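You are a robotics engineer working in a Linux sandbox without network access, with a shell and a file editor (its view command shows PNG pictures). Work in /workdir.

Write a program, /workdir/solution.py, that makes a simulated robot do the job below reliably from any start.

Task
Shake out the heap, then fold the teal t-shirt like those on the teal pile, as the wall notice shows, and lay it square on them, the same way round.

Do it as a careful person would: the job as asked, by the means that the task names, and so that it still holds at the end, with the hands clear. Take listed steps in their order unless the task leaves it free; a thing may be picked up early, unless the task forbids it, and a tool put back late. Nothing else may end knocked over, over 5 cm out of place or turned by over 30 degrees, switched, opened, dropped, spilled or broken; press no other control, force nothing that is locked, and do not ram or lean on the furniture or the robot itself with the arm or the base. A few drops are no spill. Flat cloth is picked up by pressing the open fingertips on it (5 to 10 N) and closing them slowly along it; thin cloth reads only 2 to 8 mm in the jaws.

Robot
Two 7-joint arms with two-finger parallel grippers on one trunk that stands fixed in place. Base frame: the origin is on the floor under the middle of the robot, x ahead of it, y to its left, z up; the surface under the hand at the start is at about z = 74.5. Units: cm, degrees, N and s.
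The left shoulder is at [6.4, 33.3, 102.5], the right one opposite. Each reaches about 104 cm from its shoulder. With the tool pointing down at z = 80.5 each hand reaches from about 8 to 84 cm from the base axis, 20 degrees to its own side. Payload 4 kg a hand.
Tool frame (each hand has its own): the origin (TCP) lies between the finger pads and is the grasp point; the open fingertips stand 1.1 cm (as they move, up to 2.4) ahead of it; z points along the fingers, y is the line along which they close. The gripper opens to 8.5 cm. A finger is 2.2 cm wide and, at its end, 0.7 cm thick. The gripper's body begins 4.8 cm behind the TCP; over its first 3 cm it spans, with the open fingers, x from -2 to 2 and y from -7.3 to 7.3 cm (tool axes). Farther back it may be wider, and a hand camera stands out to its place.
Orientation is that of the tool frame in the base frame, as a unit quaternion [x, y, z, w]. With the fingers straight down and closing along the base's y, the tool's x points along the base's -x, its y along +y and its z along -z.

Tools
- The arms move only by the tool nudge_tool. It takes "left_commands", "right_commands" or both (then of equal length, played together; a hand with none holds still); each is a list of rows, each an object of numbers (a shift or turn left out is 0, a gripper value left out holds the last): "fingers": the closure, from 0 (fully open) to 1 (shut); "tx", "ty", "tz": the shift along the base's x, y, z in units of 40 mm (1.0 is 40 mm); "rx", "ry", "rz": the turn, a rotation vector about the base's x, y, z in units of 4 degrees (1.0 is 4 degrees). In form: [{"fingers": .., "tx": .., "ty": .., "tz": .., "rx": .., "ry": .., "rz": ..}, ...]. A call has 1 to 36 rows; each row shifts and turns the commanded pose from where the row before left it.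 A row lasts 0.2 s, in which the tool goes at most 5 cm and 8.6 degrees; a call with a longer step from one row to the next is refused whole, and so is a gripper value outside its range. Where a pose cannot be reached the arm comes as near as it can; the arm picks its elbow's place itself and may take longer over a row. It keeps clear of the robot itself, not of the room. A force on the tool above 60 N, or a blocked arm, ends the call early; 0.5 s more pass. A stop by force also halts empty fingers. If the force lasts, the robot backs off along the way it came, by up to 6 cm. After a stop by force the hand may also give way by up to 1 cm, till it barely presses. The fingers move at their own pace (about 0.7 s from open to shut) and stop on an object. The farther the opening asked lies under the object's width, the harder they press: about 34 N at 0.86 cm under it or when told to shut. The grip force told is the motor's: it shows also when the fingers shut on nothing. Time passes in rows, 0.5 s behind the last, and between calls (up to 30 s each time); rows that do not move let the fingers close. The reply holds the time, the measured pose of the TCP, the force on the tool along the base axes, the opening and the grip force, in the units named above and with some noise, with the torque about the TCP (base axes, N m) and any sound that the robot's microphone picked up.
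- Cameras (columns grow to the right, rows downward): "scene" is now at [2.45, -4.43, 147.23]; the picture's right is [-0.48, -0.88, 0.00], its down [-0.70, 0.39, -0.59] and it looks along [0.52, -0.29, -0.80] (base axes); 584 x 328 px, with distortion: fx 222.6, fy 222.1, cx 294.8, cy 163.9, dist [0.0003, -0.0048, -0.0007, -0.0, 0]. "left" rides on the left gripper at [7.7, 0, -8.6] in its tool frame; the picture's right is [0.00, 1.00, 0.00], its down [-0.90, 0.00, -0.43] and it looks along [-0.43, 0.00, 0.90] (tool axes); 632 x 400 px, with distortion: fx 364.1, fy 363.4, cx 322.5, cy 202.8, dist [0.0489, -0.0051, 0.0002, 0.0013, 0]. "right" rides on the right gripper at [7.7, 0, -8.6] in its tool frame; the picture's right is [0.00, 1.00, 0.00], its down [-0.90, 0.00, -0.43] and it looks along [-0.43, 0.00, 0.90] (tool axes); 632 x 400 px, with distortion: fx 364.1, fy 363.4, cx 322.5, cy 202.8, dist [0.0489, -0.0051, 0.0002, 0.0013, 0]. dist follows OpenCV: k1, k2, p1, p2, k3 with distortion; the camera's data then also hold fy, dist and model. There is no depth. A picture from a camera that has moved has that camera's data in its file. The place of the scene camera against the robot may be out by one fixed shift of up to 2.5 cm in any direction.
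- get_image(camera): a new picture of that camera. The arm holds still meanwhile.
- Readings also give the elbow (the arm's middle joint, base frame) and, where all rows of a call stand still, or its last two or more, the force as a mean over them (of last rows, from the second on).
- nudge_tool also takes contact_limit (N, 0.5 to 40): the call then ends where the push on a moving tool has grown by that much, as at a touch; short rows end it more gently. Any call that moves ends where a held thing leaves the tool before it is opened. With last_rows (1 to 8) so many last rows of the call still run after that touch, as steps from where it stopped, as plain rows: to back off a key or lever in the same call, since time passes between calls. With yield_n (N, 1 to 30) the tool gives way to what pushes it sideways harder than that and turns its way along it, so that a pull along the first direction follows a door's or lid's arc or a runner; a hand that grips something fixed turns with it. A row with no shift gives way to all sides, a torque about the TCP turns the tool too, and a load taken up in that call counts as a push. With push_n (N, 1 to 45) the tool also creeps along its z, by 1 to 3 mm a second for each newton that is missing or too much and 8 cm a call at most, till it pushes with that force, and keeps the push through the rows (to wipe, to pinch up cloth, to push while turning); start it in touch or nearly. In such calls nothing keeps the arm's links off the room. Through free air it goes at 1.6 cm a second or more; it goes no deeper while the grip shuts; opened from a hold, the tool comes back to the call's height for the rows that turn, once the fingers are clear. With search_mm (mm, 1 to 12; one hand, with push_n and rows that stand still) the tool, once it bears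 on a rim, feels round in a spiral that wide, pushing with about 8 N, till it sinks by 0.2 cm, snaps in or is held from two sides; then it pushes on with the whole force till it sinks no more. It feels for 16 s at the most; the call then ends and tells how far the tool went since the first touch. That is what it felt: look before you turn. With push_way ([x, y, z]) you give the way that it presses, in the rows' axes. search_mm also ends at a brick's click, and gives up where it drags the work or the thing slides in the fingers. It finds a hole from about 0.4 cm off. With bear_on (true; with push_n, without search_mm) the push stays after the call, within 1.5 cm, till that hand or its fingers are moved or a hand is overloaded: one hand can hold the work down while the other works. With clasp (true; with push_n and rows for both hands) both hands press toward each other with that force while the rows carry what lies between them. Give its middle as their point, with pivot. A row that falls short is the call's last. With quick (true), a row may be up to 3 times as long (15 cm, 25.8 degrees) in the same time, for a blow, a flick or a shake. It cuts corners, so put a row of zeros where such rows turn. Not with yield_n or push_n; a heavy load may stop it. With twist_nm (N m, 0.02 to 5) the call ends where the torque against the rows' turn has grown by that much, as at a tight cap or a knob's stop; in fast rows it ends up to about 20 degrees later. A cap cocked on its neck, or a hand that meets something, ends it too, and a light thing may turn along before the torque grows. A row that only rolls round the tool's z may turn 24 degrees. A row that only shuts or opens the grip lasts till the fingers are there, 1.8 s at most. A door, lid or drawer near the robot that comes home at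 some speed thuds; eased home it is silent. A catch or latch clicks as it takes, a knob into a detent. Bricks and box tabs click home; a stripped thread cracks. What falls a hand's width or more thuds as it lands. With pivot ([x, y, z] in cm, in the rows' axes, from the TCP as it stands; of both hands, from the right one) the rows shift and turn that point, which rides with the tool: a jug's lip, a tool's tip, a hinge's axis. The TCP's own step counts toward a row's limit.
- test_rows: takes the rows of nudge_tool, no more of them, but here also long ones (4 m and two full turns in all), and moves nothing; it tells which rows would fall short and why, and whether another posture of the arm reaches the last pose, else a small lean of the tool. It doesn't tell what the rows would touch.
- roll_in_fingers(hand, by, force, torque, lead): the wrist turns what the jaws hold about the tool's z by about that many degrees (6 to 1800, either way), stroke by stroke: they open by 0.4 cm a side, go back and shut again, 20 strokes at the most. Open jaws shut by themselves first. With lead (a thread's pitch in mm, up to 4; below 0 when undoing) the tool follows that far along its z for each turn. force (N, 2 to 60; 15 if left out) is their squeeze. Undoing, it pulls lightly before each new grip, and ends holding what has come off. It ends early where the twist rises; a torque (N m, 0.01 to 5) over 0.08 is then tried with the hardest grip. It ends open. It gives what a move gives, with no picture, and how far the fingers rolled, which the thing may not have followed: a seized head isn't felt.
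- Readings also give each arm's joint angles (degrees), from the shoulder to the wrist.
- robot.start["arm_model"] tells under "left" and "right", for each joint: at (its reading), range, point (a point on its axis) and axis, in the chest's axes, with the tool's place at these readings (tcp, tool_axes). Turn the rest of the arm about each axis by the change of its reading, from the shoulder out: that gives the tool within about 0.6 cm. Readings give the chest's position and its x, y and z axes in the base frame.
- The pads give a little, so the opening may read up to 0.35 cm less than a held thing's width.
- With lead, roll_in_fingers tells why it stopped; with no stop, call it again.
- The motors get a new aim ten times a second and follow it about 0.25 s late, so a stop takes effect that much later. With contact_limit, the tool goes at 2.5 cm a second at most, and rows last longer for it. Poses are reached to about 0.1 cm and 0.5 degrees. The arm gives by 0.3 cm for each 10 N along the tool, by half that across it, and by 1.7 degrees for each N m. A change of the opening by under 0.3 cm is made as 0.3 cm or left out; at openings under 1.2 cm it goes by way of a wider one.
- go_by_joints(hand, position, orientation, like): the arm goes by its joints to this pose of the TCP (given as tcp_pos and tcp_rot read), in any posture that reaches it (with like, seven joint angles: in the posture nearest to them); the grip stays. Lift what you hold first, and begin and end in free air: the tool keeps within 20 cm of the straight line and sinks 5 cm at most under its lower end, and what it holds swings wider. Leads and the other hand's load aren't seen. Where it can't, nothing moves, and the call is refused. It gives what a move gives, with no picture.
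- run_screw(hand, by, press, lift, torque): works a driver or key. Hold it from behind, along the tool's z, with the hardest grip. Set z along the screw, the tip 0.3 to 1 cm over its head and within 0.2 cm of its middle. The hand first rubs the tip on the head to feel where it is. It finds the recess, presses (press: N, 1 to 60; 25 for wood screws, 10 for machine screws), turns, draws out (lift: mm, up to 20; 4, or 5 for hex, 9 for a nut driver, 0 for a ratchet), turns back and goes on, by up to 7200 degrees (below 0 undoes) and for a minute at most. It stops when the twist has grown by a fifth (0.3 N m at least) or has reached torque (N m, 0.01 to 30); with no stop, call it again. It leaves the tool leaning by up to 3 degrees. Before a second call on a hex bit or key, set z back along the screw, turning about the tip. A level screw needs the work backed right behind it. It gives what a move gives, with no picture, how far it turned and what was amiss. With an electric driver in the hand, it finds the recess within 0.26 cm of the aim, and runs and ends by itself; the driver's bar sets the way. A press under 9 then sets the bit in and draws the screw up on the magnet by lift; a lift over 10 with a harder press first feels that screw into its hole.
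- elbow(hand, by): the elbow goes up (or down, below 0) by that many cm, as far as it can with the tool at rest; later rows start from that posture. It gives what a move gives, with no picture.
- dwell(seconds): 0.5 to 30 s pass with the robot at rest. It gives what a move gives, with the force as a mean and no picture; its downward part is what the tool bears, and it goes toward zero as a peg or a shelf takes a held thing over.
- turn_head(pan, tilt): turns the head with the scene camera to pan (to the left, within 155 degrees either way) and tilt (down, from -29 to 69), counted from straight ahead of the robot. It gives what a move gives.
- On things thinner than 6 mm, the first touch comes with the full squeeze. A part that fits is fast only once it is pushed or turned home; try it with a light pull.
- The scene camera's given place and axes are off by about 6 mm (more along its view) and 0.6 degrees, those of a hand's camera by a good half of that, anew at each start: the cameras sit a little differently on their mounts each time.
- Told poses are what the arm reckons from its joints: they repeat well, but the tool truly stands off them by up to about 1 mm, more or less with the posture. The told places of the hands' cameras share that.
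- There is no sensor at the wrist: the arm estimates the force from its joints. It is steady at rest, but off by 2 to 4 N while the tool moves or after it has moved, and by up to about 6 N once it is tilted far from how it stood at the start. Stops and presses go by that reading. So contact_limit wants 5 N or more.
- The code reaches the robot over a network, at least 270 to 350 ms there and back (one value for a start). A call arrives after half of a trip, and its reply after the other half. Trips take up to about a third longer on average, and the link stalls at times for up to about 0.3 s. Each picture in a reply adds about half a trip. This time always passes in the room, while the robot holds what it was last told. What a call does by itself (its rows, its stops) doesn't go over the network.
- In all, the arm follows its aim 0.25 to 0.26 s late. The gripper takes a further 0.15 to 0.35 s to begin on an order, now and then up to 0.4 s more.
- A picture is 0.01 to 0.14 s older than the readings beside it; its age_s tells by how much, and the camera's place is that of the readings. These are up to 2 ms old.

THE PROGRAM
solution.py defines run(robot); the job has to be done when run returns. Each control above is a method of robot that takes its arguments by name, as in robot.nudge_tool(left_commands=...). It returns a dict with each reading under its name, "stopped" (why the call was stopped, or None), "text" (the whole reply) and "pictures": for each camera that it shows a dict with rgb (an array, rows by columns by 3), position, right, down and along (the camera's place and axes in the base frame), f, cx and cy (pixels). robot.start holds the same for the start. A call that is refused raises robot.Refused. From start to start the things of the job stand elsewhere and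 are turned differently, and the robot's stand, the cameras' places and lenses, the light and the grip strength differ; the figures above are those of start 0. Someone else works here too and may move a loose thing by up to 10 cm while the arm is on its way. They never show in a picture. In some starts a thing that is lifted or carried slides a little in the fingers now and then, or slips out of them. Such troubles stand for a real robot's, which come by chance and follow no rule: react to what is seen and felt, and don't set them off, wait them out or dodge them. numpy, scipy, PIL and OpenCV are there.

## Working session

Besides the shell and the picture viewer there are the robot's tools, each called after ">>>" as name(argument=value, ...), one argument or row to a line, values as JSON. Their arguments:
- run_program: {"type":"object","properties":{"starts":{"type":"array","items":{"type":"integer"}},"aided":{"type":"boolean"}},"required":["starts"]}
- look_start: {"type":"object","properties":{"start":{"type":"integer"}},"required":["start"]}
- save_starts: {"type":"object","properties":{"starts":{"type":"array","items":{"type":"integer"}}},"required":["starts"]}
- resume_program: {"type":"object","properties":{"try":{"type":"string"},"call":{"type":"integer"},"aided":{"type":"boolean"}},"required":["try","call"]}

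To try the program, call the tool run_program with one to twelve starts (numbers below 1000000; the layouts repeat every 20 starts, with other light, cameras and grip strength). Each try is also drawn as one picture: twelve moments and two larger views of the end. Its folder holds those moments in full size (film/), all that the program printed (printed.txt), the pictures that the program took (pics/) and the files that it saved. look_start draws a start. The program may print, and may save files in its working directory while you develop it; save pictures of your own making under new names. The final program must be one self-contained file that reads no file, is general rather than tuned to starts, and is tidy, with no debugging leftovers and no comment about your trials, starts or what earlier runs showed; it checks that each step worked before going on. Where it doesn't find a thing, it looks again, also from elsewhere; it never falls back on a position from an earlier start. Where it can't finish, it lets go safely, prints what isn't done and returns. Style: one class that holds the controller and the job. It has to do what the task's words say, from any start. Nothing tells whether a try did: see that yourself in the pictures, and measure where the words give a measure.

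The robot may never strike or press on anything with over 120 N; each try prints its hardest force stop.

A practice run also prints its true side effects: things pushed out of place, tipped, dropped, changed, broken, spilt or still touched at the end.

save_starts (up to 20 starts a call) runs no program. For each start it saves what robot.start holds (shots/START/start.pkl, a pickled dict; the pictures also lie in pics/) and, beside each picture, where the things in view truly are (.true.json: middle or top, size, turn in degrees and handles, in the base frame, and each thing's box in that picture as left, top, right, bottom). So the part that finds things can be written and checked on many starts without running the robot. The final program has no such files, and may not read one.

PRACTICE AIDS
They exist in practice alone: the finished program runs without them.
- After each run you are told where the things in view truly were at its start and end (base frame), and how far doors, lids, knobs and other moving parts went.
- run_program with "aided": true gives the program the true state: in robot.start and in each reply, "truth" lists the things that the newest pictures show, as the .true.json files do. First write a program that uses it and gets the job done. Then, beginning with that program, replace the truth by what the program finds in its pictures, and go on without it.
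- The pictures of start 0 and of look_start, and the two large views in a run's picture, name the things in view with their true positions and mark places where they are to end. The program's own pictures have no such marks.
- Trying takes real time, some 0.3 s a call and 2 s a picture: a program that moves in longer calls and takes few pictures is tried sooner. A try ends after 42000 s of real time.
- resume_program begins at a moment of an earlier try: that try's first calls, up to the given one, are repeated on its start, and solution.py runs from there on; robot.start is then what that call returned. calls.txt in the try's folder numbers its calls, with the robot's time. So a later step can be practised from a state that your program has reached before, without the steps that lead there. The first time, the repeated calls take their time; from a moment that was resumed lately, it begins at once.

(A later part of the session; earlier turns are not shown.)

```bash
cd /workdir/dev; cat src/a_base.py
```

```text
"""Shake out the teal t-shirt, fold it as the wall notice shows and lay it on the pile.

Places are given in the table's frame: u runs to the right along the table, v away from the
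robot and z up from its top, in cm. A *frame* is (u, v, turn) of a thing lying on the table.
A *pose* of a hand is (u, v, z) of its shut fingertips, their lean from straight down toward
u and v, and the heading of the hand's camera, in degrees.

Only the right hand reaches the pile, and it takes two hands to lay the folded shirt down flat.
So the pile is slid to where both reach, and slid back with the shirt on it.
"""
import re
from types import SimpleNamespace

import cv2
import numpy as np
from scipy import ndimage
from scipy.spatial.transform import Rotation
from scipy.stats import siegelslopes

L, R = "left", "right"
AXES = np.array([[-1, -1, 0], [1, -1, 0], [0, 0, 2 ** .5]]) / 2 ** .5   # u, v, z in the base frame
ORIGIN = np.array([0, 0, 74.5])
NEAR_EDGE, BACK_EDGE = 48.6, 120.5
SHOULDER = {L: AXES @ ([6.4, 33.3, 102.5] - ORIGIN), R: AXES @ ([6.4, -33.3, 102.5] - ORIGIN)}
UPPER_ARM, FOREARM, HAND, FINGERTIP = 42.08, 31.44, 33.35, 2.4
ELBOW_ROLL = {L: -8, R: -18}            # the third joint's angle in the posture that the arms keep
OPEN, EMPTY = 8.5, 0.15                 # openings: widest, and less than any cloth reads

PARKED = np.array([-28, 38, 16, 1, 15, 85])      # the left hand's pose when it is not needed

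# One half of the flat shirt, from the middle of its hem, and the size of a folded one.
HEM, PIT, CUFF, TIP = (25, 0), (25.3, 40), (30, 38.8), (37, 50.5)
SLEEVE_TOP, SHOULDER_END, NECK, NAPE = (30, 56.3), (20.5, 61.2), (7.4, 65.8), (2.5, 64.1)
WIDTH, LENGTH, PILE_TOP = 28.6, 36.0, 3.9
STRIP = 27.8                            # the width with the sides in; the last fold spreads it

OPENED = np.array([-3, 53, -6])         # the frame in which the shirt is laid out to be looked over
LAID = np.array([-12, 53, 0])           # the frame in which it is laid out for folding
PACKAGE = np.array([-22.5, 72.5, 9])    # the frame from which the folded shirt is turned over
ATTEMPTS, LAYS = 4, 5

SIDE_Z, SIDE_STROKE, SIDE_OPEN, TIP_BITE = (2., 2.8), 4.5, 2.2, 1.
HEM_END, HEM_HEIGHT, HEM_STROKE, HEM_OPEN = 73.7, 3, 3.5, 2.2
FLIP_CORNER, FLIP_ROLL, FLIP_TURN, FLIP_TOP, FLIP_HEIGHT, FLIP_STROKE, FLIP_OPEN, FLIP_FAR = 45, 90, 80, 10.5, 6.8, 4.5, 2.2, 24
FLIP_TIMING = .1, .3, .66, .92, 1
LANDING = np.array([1.5, -2, 6])        # how the turned shirt lies against the mirror image of its grips

# The map that pictures are drawn onto.
PIXELS = 4.0
MAP_U, MAP_V = np.meshgrid(np.arange(-66, 104, 1 / PIXELS), np.arange(36, 121, 1 / PIXELS))
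MAP_CORNER = np.array([MAP_U[0, 0], MAP_V[0, 0]])


def unit(azimuth):
    angle = np.radians(azimuth)
    return np.stack([np.cos(angle), np.sin(angle)], -1)


def bearing(way):
    return np.degrees(np.arctan2(way[..., 1], way[..., 0]))


def place(frame, points):
    """Where points given in a frame (or in each of many frames) lie on the table."""
    frame, points = np.asarray(frame, float), np.asarray(points, float)
    if frame.ndim > 1 and points.ndim > 1:
        frame = frame[:, None]
    turn = frame[..., 2]
    return frame[..., :2] + points[..., :1] * unit(turn) + points[..., 1:] * unit(turn + 90)


def within(frame, points):
    """Points on the table, as seen from a frame."""
    return place([0, 0, -frame[2]], np.asarray(points) - frame[:2])


def outline(corners, side=1, step=1.0):
    """Evenly spaced points and their outward normals along an anticlockwise polyline."""
    corners = np.array(corners, float)
    run = np.r_[0, np.cumsum(np.linalg.norm(np.diff(corners, axis=0), axis=1))]
    marks = np.arange(step / 2, run[-1], step)
    points = np.stack([np.interp(marks, run, corners[:, k]) for k in (0, 1)], 1)
    normals = unit(bearing(np.gradient(points, axis=0)) - 90)
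    return np.stack([points, normals]) * [side, 1]


# ---------------------------------------------------------------- poses of the hands

def pose(at, height, azimuth=90.0, tilt=0.0, heading=None):
    """Fingertips over `at`, leaning by `tilt` toward `azimuth`."""
    return np.r_[at[:2], height, tilt * unit(azimuth), azimuth if heading is None else heading]


def shifted(p, way=(0, 0), up=0.0):
    return p + np.r_[way, up, 0, 0, 0]


def attitude(p):
    """The tool's axes (as columns) in the table's frame."""
    p = np.asarray(p)
    lean = Rotation.from_rotvec(np.radians(np.stack([p[..., 4], -p[..., 3], 0 * p[..., 3]], -1)))
    down = Rotation.from_euler("xz", np.stack([0 * p[..., 5] + 180, p[..., 5]], -1), degrees=True)
    return (lean * down).as_matrix()


def pose_from(tips, axes, near):
    """The pose of these tool axes, with its heading unwound to lie near `near`."""
    lean = np.degrees(np.arccos(np.clip(-axes[2, 2], -1, 1))) * unit(bearing(axes[:, 2]))
    heading = -bearing((attitude(np.r_[tips, lean, 0]).T @ axes)[:, 0])
    return np.r_[tips, lean, (heading - near + 180) % 360 - 180 + near]


def pointing(lean):
    tilt = np.radians(np.linalg.norm(lean, axis=-1, keepdims=True))
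    return np.concatenate([np.sin(tilt) * unit(bearing(lean)), -np.cos(tilt)], -1)


def strain(hand, tips, way):
    """How far the elbow and the wrist go beyond their easy range with the fingers along `way`."""
    wrist = np.asarray(tips) - HAND * way - SHOULDER[hand]
    out = np.hypot(wrist[..., 0], wrist[..., 1])
    span = np.hypot(out, wrist[..., 2])
    elbow = np.arccos(np.clip((span ** 2 - UPPER_ARM ** 2 - FOREARM ** 2) / (2 * UPPER_ARM * FOREARM), -1, 1))
    slope = np.arctan2(out, wrist[..., 2]) + elbow \
        - np.arctan2(FOREARM * np.sin(elbow), UPPER_ARM + FOREARM * np.cos(elbow))
    outward = (way[..., :2] * wrist[..., :2]).sum(-1) / out
    bend = np.degrees(np.arccos(np.clip(np.sin(slope) * outward + np.cos(slope) * way[..., 2], -1, 1)))
    bend *= np.sign(np.cos(slope) * outward - np.sin(slope) * way[..., 2])
    excess = [20 * (span - 71.2), 6 * (np.degrees(elbow) - 141), 3 * (10 - bend), 3 * (bend - 105), 3 * (12 - out)]
    return np.maximum(excess, 0).sum(0)


def eased(hand, p):
    """The pose, leaning more or less where the arm needs it."""
    way = p[3:5] + 8 * unit(bearing(p[:2] - SHOULDER[hand][:2]))
    more = np.arange(-60, 100, .5)
    leans = p[3:5] + more[:, None] * unit(bearing(way))
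    return np.r_[p[:3], leans[np.argmin(np.abs(more) + strain(hand, p[:3], pointing(leans)))], p[5]]


def fingertip_retreat(gap):
    """How far open fingertips stand behind shut ones."""
    return 1.3 * (gap / OPEN) ** 2.6


def stance(hand, at, closing, gap, height=0.0, scoop=0.0, pitch=0.0, heading=None, firm=False):
    """A reachable pose whose lower fingertip rests at `height`, the jaws' middle over `at`.

    The jaws close along azimuth `closing` (if `firm`, exactly; else the tips are kept level
    instead). They lean by `scoop` that way, and by about `pitch` toward the camera's heading.
    """
    wanted = bearing(at - SHOULDER[hand][:2]) if heading is None else heading
    square = closing + 90 + 180 * np.round((wanted - closing - 90) / 180)
    swing, bank = ([0.], np.arange(-10, 11, 2.)) if firm else (np.arange(-60, 61, 2.), [0.])
    swing, bank, nod = (g.ravel() for g in np.meshgrid(swing, bank, np.arange(-30, 66, 1.)))
    sideways = (bank + scoop) * np.sign(unit(closing) @ unit(square + 90))
    axes = Rotation.from_euler("yxz", np.c_[nod, 180 + sideways, square + swing], degrees=True).as_matrix()
    cost = np.abs(swing) + 1.5 * np.abs(bank) + .7 * np.abs(nod - pitch)
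    axes = axes[np.argmin(cost + strain(hand, np.r_[at, height + 1], axes[:, :, 2]))]
    tips = np.r_[at, height] + fingertip_retreat(gap) * axes[:, 2]
    tips[:2] += .8 * np.clip(4 * axes[2, 0], -1, 1) * axes[:2, 0]
    tips[2] += 1.1 * abs(axes[2, 0]) + (gap / 2 + .7) * abs(axes[2, 1])
    return pose_from(tips, axes, square)


def abreast(near, far, span):
    """The far hand's poses, each moved along v until it is `span` from the near hand's."""
    near, far = np.array(near), np.array(far)
    far[:, 1] = near[:, 1] + np.sqrt(span ** 2 - (far[:, 0] - near[:, 0]) ** 2 - (far[:, 2] - near[:, 2]) ** 2)
    return {L: near, R: far}


def arc(start, end, rise):
    """Waypoints that carry a held edge over from one pose to another."""
    shape = (.1, .4), (.4, 1), (.6, 1), (.88, .5), (1, 0)
    return [shifted(start + (end - start) * share, up=rise * part) for share, part in shape]


# ---------------------------------------------------------------- pictures

def project(picture, points):
    """Pixel places of points given in the table's frame."""
    camera = np.array([picture[k] for k in ("right", "down", "along")], float)
    seen = (points @ AXES + ORIGIN - np.array(picture["position"], float)) @ camera.T
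    x, y = (seen[..., k] / np.maximum(seen[..., 2], 1e-3) for k in (0, 1))
    k1, k2, p1, p2, k3 = picture["dist"]
    r2 = np.minimum(x * x + y * y, 4)
    radial = 1 + k1 * r2 + k2 * r2 ** 2 + k3 * r2 ** 3
    return (picture["f"] * (x * radial + 2 * p1 * x * y + p2 * (r2 + 2 * x * x)) + picture["cx"],
            picture["fy"] * (y * radial + p1 * (r2 + 2 * y * y) + 2 * p2 * x * y) + picture["cy"])


def unhidden(picture, gap):
    """The pixels of a hand's camera that its own fingers leave free."""
    free = np.ones(picture["rgb"].shape[:2], np.float32)
    tip = FINGERTIP + .1 - fingertip_retreat(gap)
    profile = (-.15, tip), (1.2, tip), (-.15, -3), (2.2, -1.5), (4.5, -5)
    for side in (-1, 1):
        finger = np.array([[x, side * (gap / 2 + y), z] for x in (-1.3, 1.3) for y, z in profile])
        seen = (finger - [7.7, 0, -8.6]) @ np.array([[0, 1, 0], [-.9, 0, -.43], [-.43, 0, .9]]).T
        pixels = seen[:, :2] / seen[:, 2:] * picture["f"] + [picture["cx"], picture["cy"]]
        cv2.fillConvexPoly(free, cv2.convexHull(pixels.astype(np.int32)), 0)
    free[:3] = 0
    return cv2.erode(free, np.ones((9, 9)))


def top_view(picture, gap, height):
    """A hand's picture on the map, for things at this height: what is seen, and what is teal."""
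    cols, rows = (a.astype(np.float32) for a in project(picture, np.dstack([MAP_U, MAP_V, 0 * MAP_U + height])))
    rgb = cv2.remap(cv2.GaussianBlur(picture["rgb"].astype(np.float32), (0, 0), .7), cols, rows, cv2.INTER_LINEAR)
    seen = cv2.remap(unhidden(picture, gap), cols, rows, cv2.INTER_LINEAR) > .99
    hue = np.log((rgb[..., 1] + rgb[..., 2]) / 2 + 6) - np.log(rgb[..., 0] + 6)
    on_table = seen & (MAP_V > NEAR_EDGE + 1.5)
    table_hue = min(np.percentile(hue[on_table], 20), .2) if on_table.any() else 0
    teal = ndimage.binary_opening(seen & (hue > table_hue + .2))
    foot = AXES @ (picture["position"] - ORIGIN)
    slant = np.where(seen, np.hypot(MAP_U - foot[0], MAP_V - foot[1]) / foot[2], np.inf)
    return SimpleNamespace(rgb=rgb, seen=seen, teal=teal, slant=slant)


def merged(views):
    """One map from several, each place taken from the view that looks down on it most steeply."""
    best = np.argmin([view.slant for view in views], axis=0)
    rows, cols = np.indices(best.shape)
    return SimpleNamespace(**{name: np.array([vars(view)[name] for view in views])[best, rows, cols]
                              for name in vars(views[0])})


def patch(view, near, least=40):
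    """The patch of cloth nearest to a place, with its rim and the distance from that; or None."""
    away, nearest = ndimage.distance_transform_edt(~view.seen, return_indices=True)
    labels, _ = ndimage.label(ndimage.binary_fill_holes(view.teal[tuple(nearest)] & (away < 6 * PIXELS)))
    large = np.bincount(labels[view.seen], minlength=labels.max() + 1) > least * PIXELS ** 2
    large[0] = False
    if not large.any():
        return None
    mask = labels == labels.flat[np.argmin(np.where(large[labels], np.hypot(MAP_U - near[0], MAP_V - near[1]), 1e9))]
    outside = ndimage.distance_transform_edt(~mask) - ndimage.distance_transform_edt(mask) + mask - .5
    outside = ndimage.gaussian_filter(outside / PIXELS, 1)
    rim = max(cv2.findContours(mask.astype(np.uint8), cv2.RETR_EXTERNAL, cv2.CHAIN_APPROX_NONE)[0], key=len)
    rim = outline(rim[::-1, 0] / PIXELS + MAP_CORNER, step=.5)[0]
    return SimpleNamespace(
        mask=mask, seen=view.seen.astype(np.float32), outside=outside, slope=np.gradient(outside, 1 / PIXELS)[::-1],
        rim=rim, points=np.c_[MAP_U[mask], MAP_V[mask]], area=mask.sum() / PIXELS ** 2,
        printed=(mask & view.seen & ~view.teal).sum() / PIXELS ** 2)


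def sample(field, points):
    cells = (np.asarray(points) - MAP_CORNER) * PIXELS
    return ndimage.map_coordinates(field, [cells[..., 1], cells[..., 0]], order=1, mode="nearest")


def fit(cloth, shape, guesses, tolerance=.8):
    """The frame in which an outline best follows the patch's rim, and the share of it that does."""
    frames = np.atleast_2d(np.array(guesses, float))
    for scale in (4, 3, 2, 2, 1.5, 1, 1, tolerance, tolerance, tolerance, None):
        points = place(frames, shape[0])
        miss, seen = sample(cloth.outside, points), sample(cloth.seen, points) > .9
        slope = np.stack([sample(s, points) for s in cloth.slope], -1)
        alike = seen & ((slope * place(frames * [0, 0, 1], shape[1])).sum(-1) > .3)
        if scale:
            arm = points - frames[:, None, :2]
            rate = np.dstack([slope, np.radians(slope[..., 1] * arm[..., 0] - slope[..., 0] * arm[..., 1])])
            weight = alike / (1 + (miss / scale) ** 2) ** 2
            normal = np.einsum("gp,gpi,gpj->gij", weight, rate, rate) + np.diag([.2, .2, .02])
            frames = frames - np.linalg.solve(normal, np.einsum("gp,gpi,gp->gi", weight, rate, miss)[..., None])[..., 0]
    share = (alike * np.exp(-(miss / tolerance) ** 2 / 2)).sum(1) / np.maximum(seen.sum(1), .7 * seen.shape[1])
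    return frames[np.argmax(share)], share.max()


def edge_along(cloth, start, azimuth, reach):
    """Where a line from inside the patch leaves it, if that is in view; else None."""
    line = start + np.arange(0, reach, .05)[:, None] * unit(azimuth)
    beyond = np.nonzero(sample(cloth.outside, line) > 0)[0]
    if len(beyond) and beyond[0] and sample(cloth.seen, line[beyond[:1]])[0] > .9:
        return line[beyond[0]]
    return None


def fold_line(cloth, frame, side, stations):
    """The frame along a long edge of the patch, and how far anything sticks out beyond it."""
    edge = [edge_along(cloth, place(frame, [0, y]), frame[2] + 90 - 90 * side, 45) for y in stations]
    edge = [point for point in edge if point is not None]
    if len(edge) < len(stations) / 2:
        raise RuntimeError("the shirt's edge is not in view")
    across, along = within(frame, edge).T
    slope, offset = siegelslopes(across, along)
    line = np.r_[place(frame, [offset, 0]), frame[2] - np.degrees(np.arctan(slope))]
    return line, np.max(side * within(line, edge)[:, 0])


def protrusion(cloth, near=None):
    """The end of the lobe that sticks out most from a heap (near a place), and where it points."""
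    depth = -cloth.outside
    radius = min(7, depth.max() - 1)
    beyond = ndimage.distance_transform_edt(depth < radius) / PIXELS
    rim = cloth.rim[(sample(cloth.seen, cloth.rim) > .9) & (cloth.rim[:, 1] > NEAR_EDGE + 2)]
    off = 0 if near is None else np.maximum(np.linalg.norm(rim - near, axis=1) - 8, 0)
    tip = rim[np.argmax(sample(beyond, rim) - off)]
    return tip, outward(cloth, tip)


def outward(cloth, tip):
    """The azimuth in which the patch points at a place on its rim."""
    return bearing(tip - cloth.points[np.linalg.norm(cloth.points - tip, axis=1) < 8].mean(0))


def around(frame, shift, turn):
    """Guesses near a frame, turned about the middle of the shirt's body."""
    middle = np.array([0, 35])
    return [np.r_[place(frame, middle) + [du, dv] - place([0, 0, frame[2] + dt], middle), frame[2] + dt]
            for du in (-shift, 0, shift) for dv in (-shift, 0, shift) for dt in (-turn, 0, turn)]


def sleeve(side):
    """The outline of one sleeve, on to beyond the neck."""
    beyond = np.array([NAPE, NECK, np.add(NECK, SHOULDER_END) / 2]) * [-1, 1]
    return outline([CUFF, TIP, SLEEVE_TOP, SHOULDER_END, NECK, NAPE, *beyond], side)


def flank(side):
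    return outline([(10, 0), HEM, (PIT[0], PIT[1] - 5)], side)


def sleeve_top(frame, side):
    """The grip on the upper edge of a sleeve that lies in this frame."""
    return dict(at=place(frame, [29 * side, 53.3]), closing=frame[2] - 15 * side, gap=5.5, pitch=10)


def box(cloth):
    """The frame and the size of the upright rectangle that a folded shirt fills."""
    def spans(turn, share):
        return np.percentile(place([0, 0, -turn], cloth.rim), [share, 100 - share], axis=0)
    turn = min(np.arange(-40, 40, .5), key=lambda t: np.prod(np.diff(spans(t, 4), axis=0)))
    low, high = np.c_[spans(turn, 9)[:, 0], spans(turn, 1.5)[:, 1]]
    return np.r_[place([0, 0, turn], (low + high) / 2), turn], high - low
```

```bash
cd /workdir/dev; cat src/b_ctl.py src/c_grip.py src/d1_open.py
```

```text
class ShirtFolder:
    """Drives the two arms and does the job. A step that goes wrong raises RuntimeError."""

    def __init__(self, robot):
        self.robot = robot
        self.reading = robot.start
        self.poses = {}                 # where each hand will be once the queued rows have run
        self.rows = []                  # per row: hand -> (pose, opening or None)
        self.pile = None                # the pile's frame when last seen
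        self.home = None                # the pile's own frame, while it stands elsewhere
        self.package = None             # the folded shirt's frame and size
        self.end = None                 # a place near which an end of the shirt was left
        self.stacked = False            # whether the shirt may lie on the pile
        for hand in (L, R):
            self.resync(hand)

    # ------------------------------------------------------------ moving

    def measured(self, hand):
        """The place of the hand's TCP and its axes, in the base frame."""
        return np.array(self.reading[hand + "_tcp_pos"]), Rotation.from_quat(self.reading[hand + "_tcp_rot"]).as_matrix()

    def resync(self, hand):
        tcp, axes = self.measured(hand)
        tips = AXES @ (tcp + FINGERTIP * axes[:, 2] - ORIGIN)
        self.poses[hand] = pose_from(tips, AXES @ axes, self.poses[hand][5] if hand in self.poses else 90)

    def gap(self, hand):
        return self.reading[hand + "_finger_gap"]

    def holds(self, hand):
        return EMPTY < self.gap(hand) < 1.4

    def go(self, paths, step=4.8, turn=8.0, gaps=None):
        """Queue a joint move of the hands through their waypoints (or to a single pose)."""
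        paths = {hand: list(np.atleast_2d(path)) for hand, path in paths.items()}
        count = max(map(len, paths.values()))
        fine, effort = {}, 1e-9
        for hand, path in paths.items():
            path = [self.poses[hand]] * (count + 1 - len(path)) + path
            between = [eased(hand, p) for a, b in zip(path, path[1:]) for p in np.linspace(a, b, 17)[1:]]
            fine[hand] = np.array(path[:1] + between)
            axes = attitude(fine[hand])
            shifts = np.linalg.norm(np.diff(fine[hand][:, :3] - FINGERTIP * axes[:, :, 2], axis=0), axis=1)
            turns = np.degrees(Rotation.from_matrix(axes[1:] @ axes[:-1].transpose(0, 2, 1)).magnitude())
            effort = np.maximum(effort, np.maximum(shifts / step, turns / turn))
            self.poses[hand] = fine[hand][-1]
        run = np.r_[0, np.cumsum(effort)]
        for mark in np.linspace(0, run[-1], int(np.ceil(run[-1])) + 1)[1:]:
            self.rows.append({hand: (np.array([np.interp(mark, run, column) for column in fine[hand].T]),
                                     (gaps or {}).get(hand)) for hand in paths})

    def creep(self, gaps, count, way=(0, 0), up=.05):
        """Queue rows that barely move, while the fingers go to these openings."""
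        for _ in range(count):
            for hand in gaps:
                self.poses[hand] = shifted(self.poses[hand], way, up)
            self.rows.append({hand: (self.poses[hand], gap) for hand, gap in gaps.items()})

    def commands(self, hand, rows, longest):
        tcp, axes = self.measured(hand)
        commands = []
        for row in rows:
            p, gap = row.get(hand, (None, None))
            shift = turn = np.zeros(3)
            if p is not None:
                aim = AXES.T @ attitude(p)
                shift = p[:3] @ AXES + ORIGIN - FINGERTIP * aim[:, 2] - tcp
                turn = Rotation.from_matrix(aim @ axes.T).as_rotvec(degrees=True)
                shift = shift * min(1, 4.98 * longest / (np.linalg.norm(shift) + 1e-9))
                turn = turn * min(1, 8.55 * longest / (np.linalg.norm(turn) + 1e-9))
                tcp, axes = tcp + shift, Rotation.from_rotvec(turn, degrees=True).as_matrix() @ axes
            commands.append(dict(zip(("tx", "ty", "tz", "rx", "ry", "rz"), (np.r_[shift, turn] / 4).tolist())))
            if gap is not None:
                commands[-1]["fingers"] = float(1 - gap / OPEN)
        return commands

    def play(self, closing=(), **options):
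        """Run the queued rows, and check that the hands got there and kept what they held."""
        rows, self.rows = self.rows, []
        while rows:
            part = rows[:int(np.ceil(len(rows) / np.ceil(len(rows) / 36)))]
            hands = [hand for hand in (L, R) if any(hand in row for row in part)]
            self.reading = self.robot.nudge_tool(
                **{hand + "_commands": self.commands(hand, part, 3 if options.get("quick") else 1) for hand in hands},
                **options)
            stop, text = self.reading["stopped"], self.reading["text"]
            row = re.search(r"(?:stopped in|arm can:) row (\d+)", text)
            short = re.search(r"short by ([\d.]+) cm", text)
            trouble = None
            if any(self.gap(hand) < EMPTY for hand in (L, R) if hand not in closing):
                trouble = "the cloth slipped out of the fingers"
            elif "out of reach" in text:
                trouble = None if row and short and float(short.group(1)) < 2.5 else "a place is out of reach"
            elif stop and "contact_limit" not in options and not (row and "left the tool" in text):
                trouble = f"a move was stopped: {stop}"
            if trouble or "contact_limit" in options:
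                for hand in (L, R):
                    self.resync(hand)
                if trouble:
                    raise RuntimeError(trouble)
                return
            rows = rows[max(1, int(row.group(1)) - (not short)) if row else len(part):]

    # ------------------------------------------------------------ looking

    def view(self, hand, height=.4):
        return top_view(self.robot.get_image(camera=hand)["pictures"][hand], self.gap(hand), height)

    def look(self, spots, height=.4, park=True):
        """Bring the right hand over these places, open, and return what its camera sees."""
        views = []
        for spot in np.atleast_2d(spots) - [0, 6]:
            here = self.poses[R]
            azimuth = np.clip(bearing(spot - SHOULDER[R][:2]) + 5, 62, 95)
            paths = {R: [shifted(here, up=max(0, 14 - here[2])), pose(spot, 51, azimuth, 22, 90)]}
            if park and not np.allclose(self.poses[L], PARKED, atol=2):
                paths[L] = self.aside()
            self.go(paths, gaps={R: OPEN})
            self.play()
            views.append(self.view(R, height))
        for hand in (L, R) if park else (R,):
            self.straighten(hand)
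        return merged(views)

    def straighten(self, hand):
        """Bring the elbow high and a little outward, out of the other arm's way."""
        like = np.array(self.reading[hand + "_joint angles"], float)
        roll = ELBOW_ROLL[hand]
        if abs(like[2] - roll) < (12 if hand == L else 20):
            return
        tips, bend = self.poses[hand], np.radians(like[3])
        wrist = (tips[:3] - HAND * pointing(tips[3:5]) - SHOULDER[hand]) @ AXES
        pitch = np.arctan2(np.hypot(*wrist[:2]), wrist[2]) - np.arctan2(np.sin(bend), UPPER_ARM / FOREARM + np.cos(bend))
        swing = np.degrees(np.arctan2(FOREARM * np.sin(bend) * np.sin(np.radians(roll)), np.hypot(*wrist[:2])))
        like[[0, 1, 2, 4]] = bearing(wrist) * (1 if hand == R else -1) + swing, np.degrees(pitch), roll, -roll
        try:
            self.reading = self.robot.go_by_joints(hand=hand, position=list(self.reading[hand + "_tcp_pos"]),
                                                   orientation=list(self.reading[hand + "_tcp_rot"]), like=like.tolist())
        except self.robot.Refused:
            self.reading = self.robot.elbow(hand=hand, by=20)

    def shirt_in(self, view, near):
        """The patch of cloth nearest to a place, leaving out the pile."""
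        across, along = within(self.pile, np.dstack([MAP_U, MAP_V])).transpose(2, 0, 1)
        view.seen &= (across < -WIDTH / 2 - 2) | (across > WIDTH / 2 + 6) | (np.abs(along) > LENGTH / 2 + 4)
        cloth = patch(view, near)
        if cloth is None:
            raise RuntimeError("the shirt is not in view")
        return cloth

    # ------------------------------------------------------------ gripping

    def bear(self, hands, force):
        """Lower or raise fingertips that touch until they press with about this force."""
        for _ in range(5):
            lack = {hand: force - self.reading[hand + "_ft_force"][2] for hand in hands}
            moves = {hand: shifted(self.poses[hand], up=-np.clip(n / 18, -1, .4))
                     for hand, n in lack.items() if abs(n) > 5}
            if not moves:
                return
            self.go(moves)
            self.play()

    def pinch(self, grips, force=8.0, rise=2.0, sweep=(0, 0)):
        """Press the open fingertips on the cloth and close them; try wider if they come up empty.

        `grips` holds the arguments of each hand's stance.
        """
        for wider in (0, 1.5, 3):
            opening = {hand: grip["gap"] + wider for hand, grip in grips.items()}
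            spots = {hand: stance(hand, **{**grip, "gap": opening[hand]}) for hand, grip in grips.items()}
            if wider:
                self.creep(opening, 4)
            else:
                self.go({hand: shifted(p, up=8) for hand, p in spots.items()}, gaps=opening)
            self.go({hand: shifted(p, up=2) for hand, p in spots.items()})
            self.go({hand: shifted(p, up=-force / 25) for hand, p in spots.items()}, step=1.5)
            self.play()
            self.bear(spots, force)
            if np.any(sweep):
                self.go({hand: shifted(self.poses[hand], sweep) for hand in spots}, step=1)
            self.creep(dict.fromkeys(spots, 0), 5, (.03, .03), .02)
            self.go({hand: shifted(self.poses[hand], up=rise + force / 25) for hand in spots})
            self.play(closing=spots)
            grips = {hand: grip for hand, grip in grips.items() if not self.holds(hand)}
            if not grips:
                return
        raise RuntimeError("the fingers did not get hold of the cloth")

    def release(self, hands, azimuth, stroke=0.0, gap=3.5):
        """Queue: open a little, stroke the held edge out toward `azimuth`, and rise."""
        self.creep(dict.fromkeys(hands, gap), 4, .15 * unit(azimuth), .02)
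        if stroke:
            self.go({hand: shifted(self.poses[hand], stroke * unit(azimuth)) for hand in hands}, step=2)
        self.go({hand: shifted(self.poses[hand], up=6) for hand in hands})

    def aside(self):
        """The left hand's way to its place off the table."""
        here = self.poses[L]
        return [np.r_[(here[:2] + PARKED[:2]) / 2, max(here[2], 15), (here[3:] + PARKED[3:]) / 2], PARKED]

    # ------------------------------------------------------------ shaking out

    def find_heap(self):
        """The shirt's patch, seen from right above, wherever it lies on the table."""
        for near in np.array([(-10, 75), (-35, 75), (20, 75), (-10, 102)], float):
            try:
                middle = self.shirt_in(self.look(near, 1.0), near).points.mean(0)
            except RuntimeError:
                continue
            return self.shirt_in(self.look(np.clip(middle, (-30, 62), (30, 95)), 1.0), middle)
        raise RuntimeError("the shirt is not on the table")

    def hang_and_shake(self):
        """Lift the heap by an end that sticks out, shake it, and lay it down full length."""
        tip, azimuth = protrusion(self.find_heap(), self.end)
        self.end = None
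        self.pinch({R: dict(at=tip - 2.8 * unit(azimuth), closing=azimuth + 90, gap=6, height=.2)})
        top = pose((-36, 68), 80, 135, 80)
        self.go({R: [shifted(self.poses[R], up=22), top]})
        self.play()
        for _ in range(3):
            self.go({R: shifted(top, (4, 0), -7)}, step=14, turn=24)
            self.creep({R: 0}, 1)
            self.go({R: top}, step=14, turn=24)
            self.creep({R: 0}, 1)
        self.play(quick=True)
        self.go({R: [pose((-2, 65), 46, 110, 40), pose((31, 64), 11, 80, 0)]})
        self.go({L: pose((-31, 52), 30, 90, 30)}, gaps={L: OPEN})
        self.play()

    def spread_by_the_ends(self):
        """Take the other end too, and lay the shirt down hanging between the hands."""
        cloth = self.shirt_in(self.view(L, 1.0), (-25, 64))
        tail = self.end = cloth.rim[np.argmin(cloth.rim[:, 0])]
        if np.linalg.norm(tail - self.poses[R][:2]) < 52:
            raise RuntimeError("the shirt was not held by an end")
        azimuth = outward(cloth, tail)
        self.pinch({L: dict(at=tail - 3 * unit(azimuth), closing=azimuth + 90, gap=6.5, height=.2)})
        span = np.linalg.norm(self.poses[R][:2] - self.poses[L][:2]) + 4
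        right = np.sqrt(span ** 2 - 12 ** 2) - 34
        self.go({L: [pose((-32, 68), 22, 92, 50), pose((-34, 77), 51.5, 95, 88), pose((-34, 77), 43, 95, 80),
                     pose((-34, 54), 12, 95, 30), pose((-34, 49), 4, 95, 20)],
                 R: [pose((right - 2, 78), 25, 90, 30), pose((right, 89), 53.5, 112, 70), pose((right, 89), 45, 108, 60),
                     pose((right, 63), 13, 80, 5), pose((right, 58), 5, 70, 0)]})
        self.release([R], -90, gap=5)

    def lay_by_a_side(self):
        """Take the sleeve that now lies free, and lay the shirt down to the right, collar away."""
        held, dropped = self.poses[L][:2], self.poses[R][:2]
        way, diagonal = bearing(dropped - held), bearing(np.add(TIP, HEM))
        cloth = self.shirt_in(self.look((-2, 78), park=False), (0, 70))
        fits = []
        for side, end in ((-1, HEM), (1, TIP)):         # the left hand has a corner of the hem, or a sleeve
            turn = way + side * (diagonal + 12)
            guess = np.r_[held - place([0, 0, turn], [2.5 - end[0], end[1]]), turn]
            fits.append(fit(cloth, sleeve(side), around(guess, 5, 12)))
        (frame, share), (_, mirrored) = fits
        if share < max(.5, mirrored):
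            self.end = cloth.rim[np.argmax(cloth.rim @ unit(way + 90))]
            raise RuntimeError("no sleeve lies free beside the corner that is held")
        self.end = None
        self.pinch({R: sleeve_top(frame, -1)})
        self.lay_to_the_right(50.5)

    def lay_to_the_right(self, span):
        """Hang the shirt from the side that the hands hold, and lay it down with that side on the right."""
        self.go(abreast([pose((-28, 52), 24, 90, 35), pose((-32, 45), 58, 92, 55)],
                        [pose((-20, 0), 30, 95, 50), pose((-42, 0), 69.5, 122, 80)], span))
        self.creep({L: 0, R: 0}, 2)
        self.go(abreast([pose((-29, 55), 45, 90, 45), pose((9, 55.5), 10, 70, 30), pose((16, 55.5), 4, 65, 30)],
                        [pose((-25, 0), 53, 110, 70), pose((20, 0), 11, 88, 28), pose((27, 0), 4, 84, 25)], span))
        self.release((L, R), 0, gap=4.5)
```

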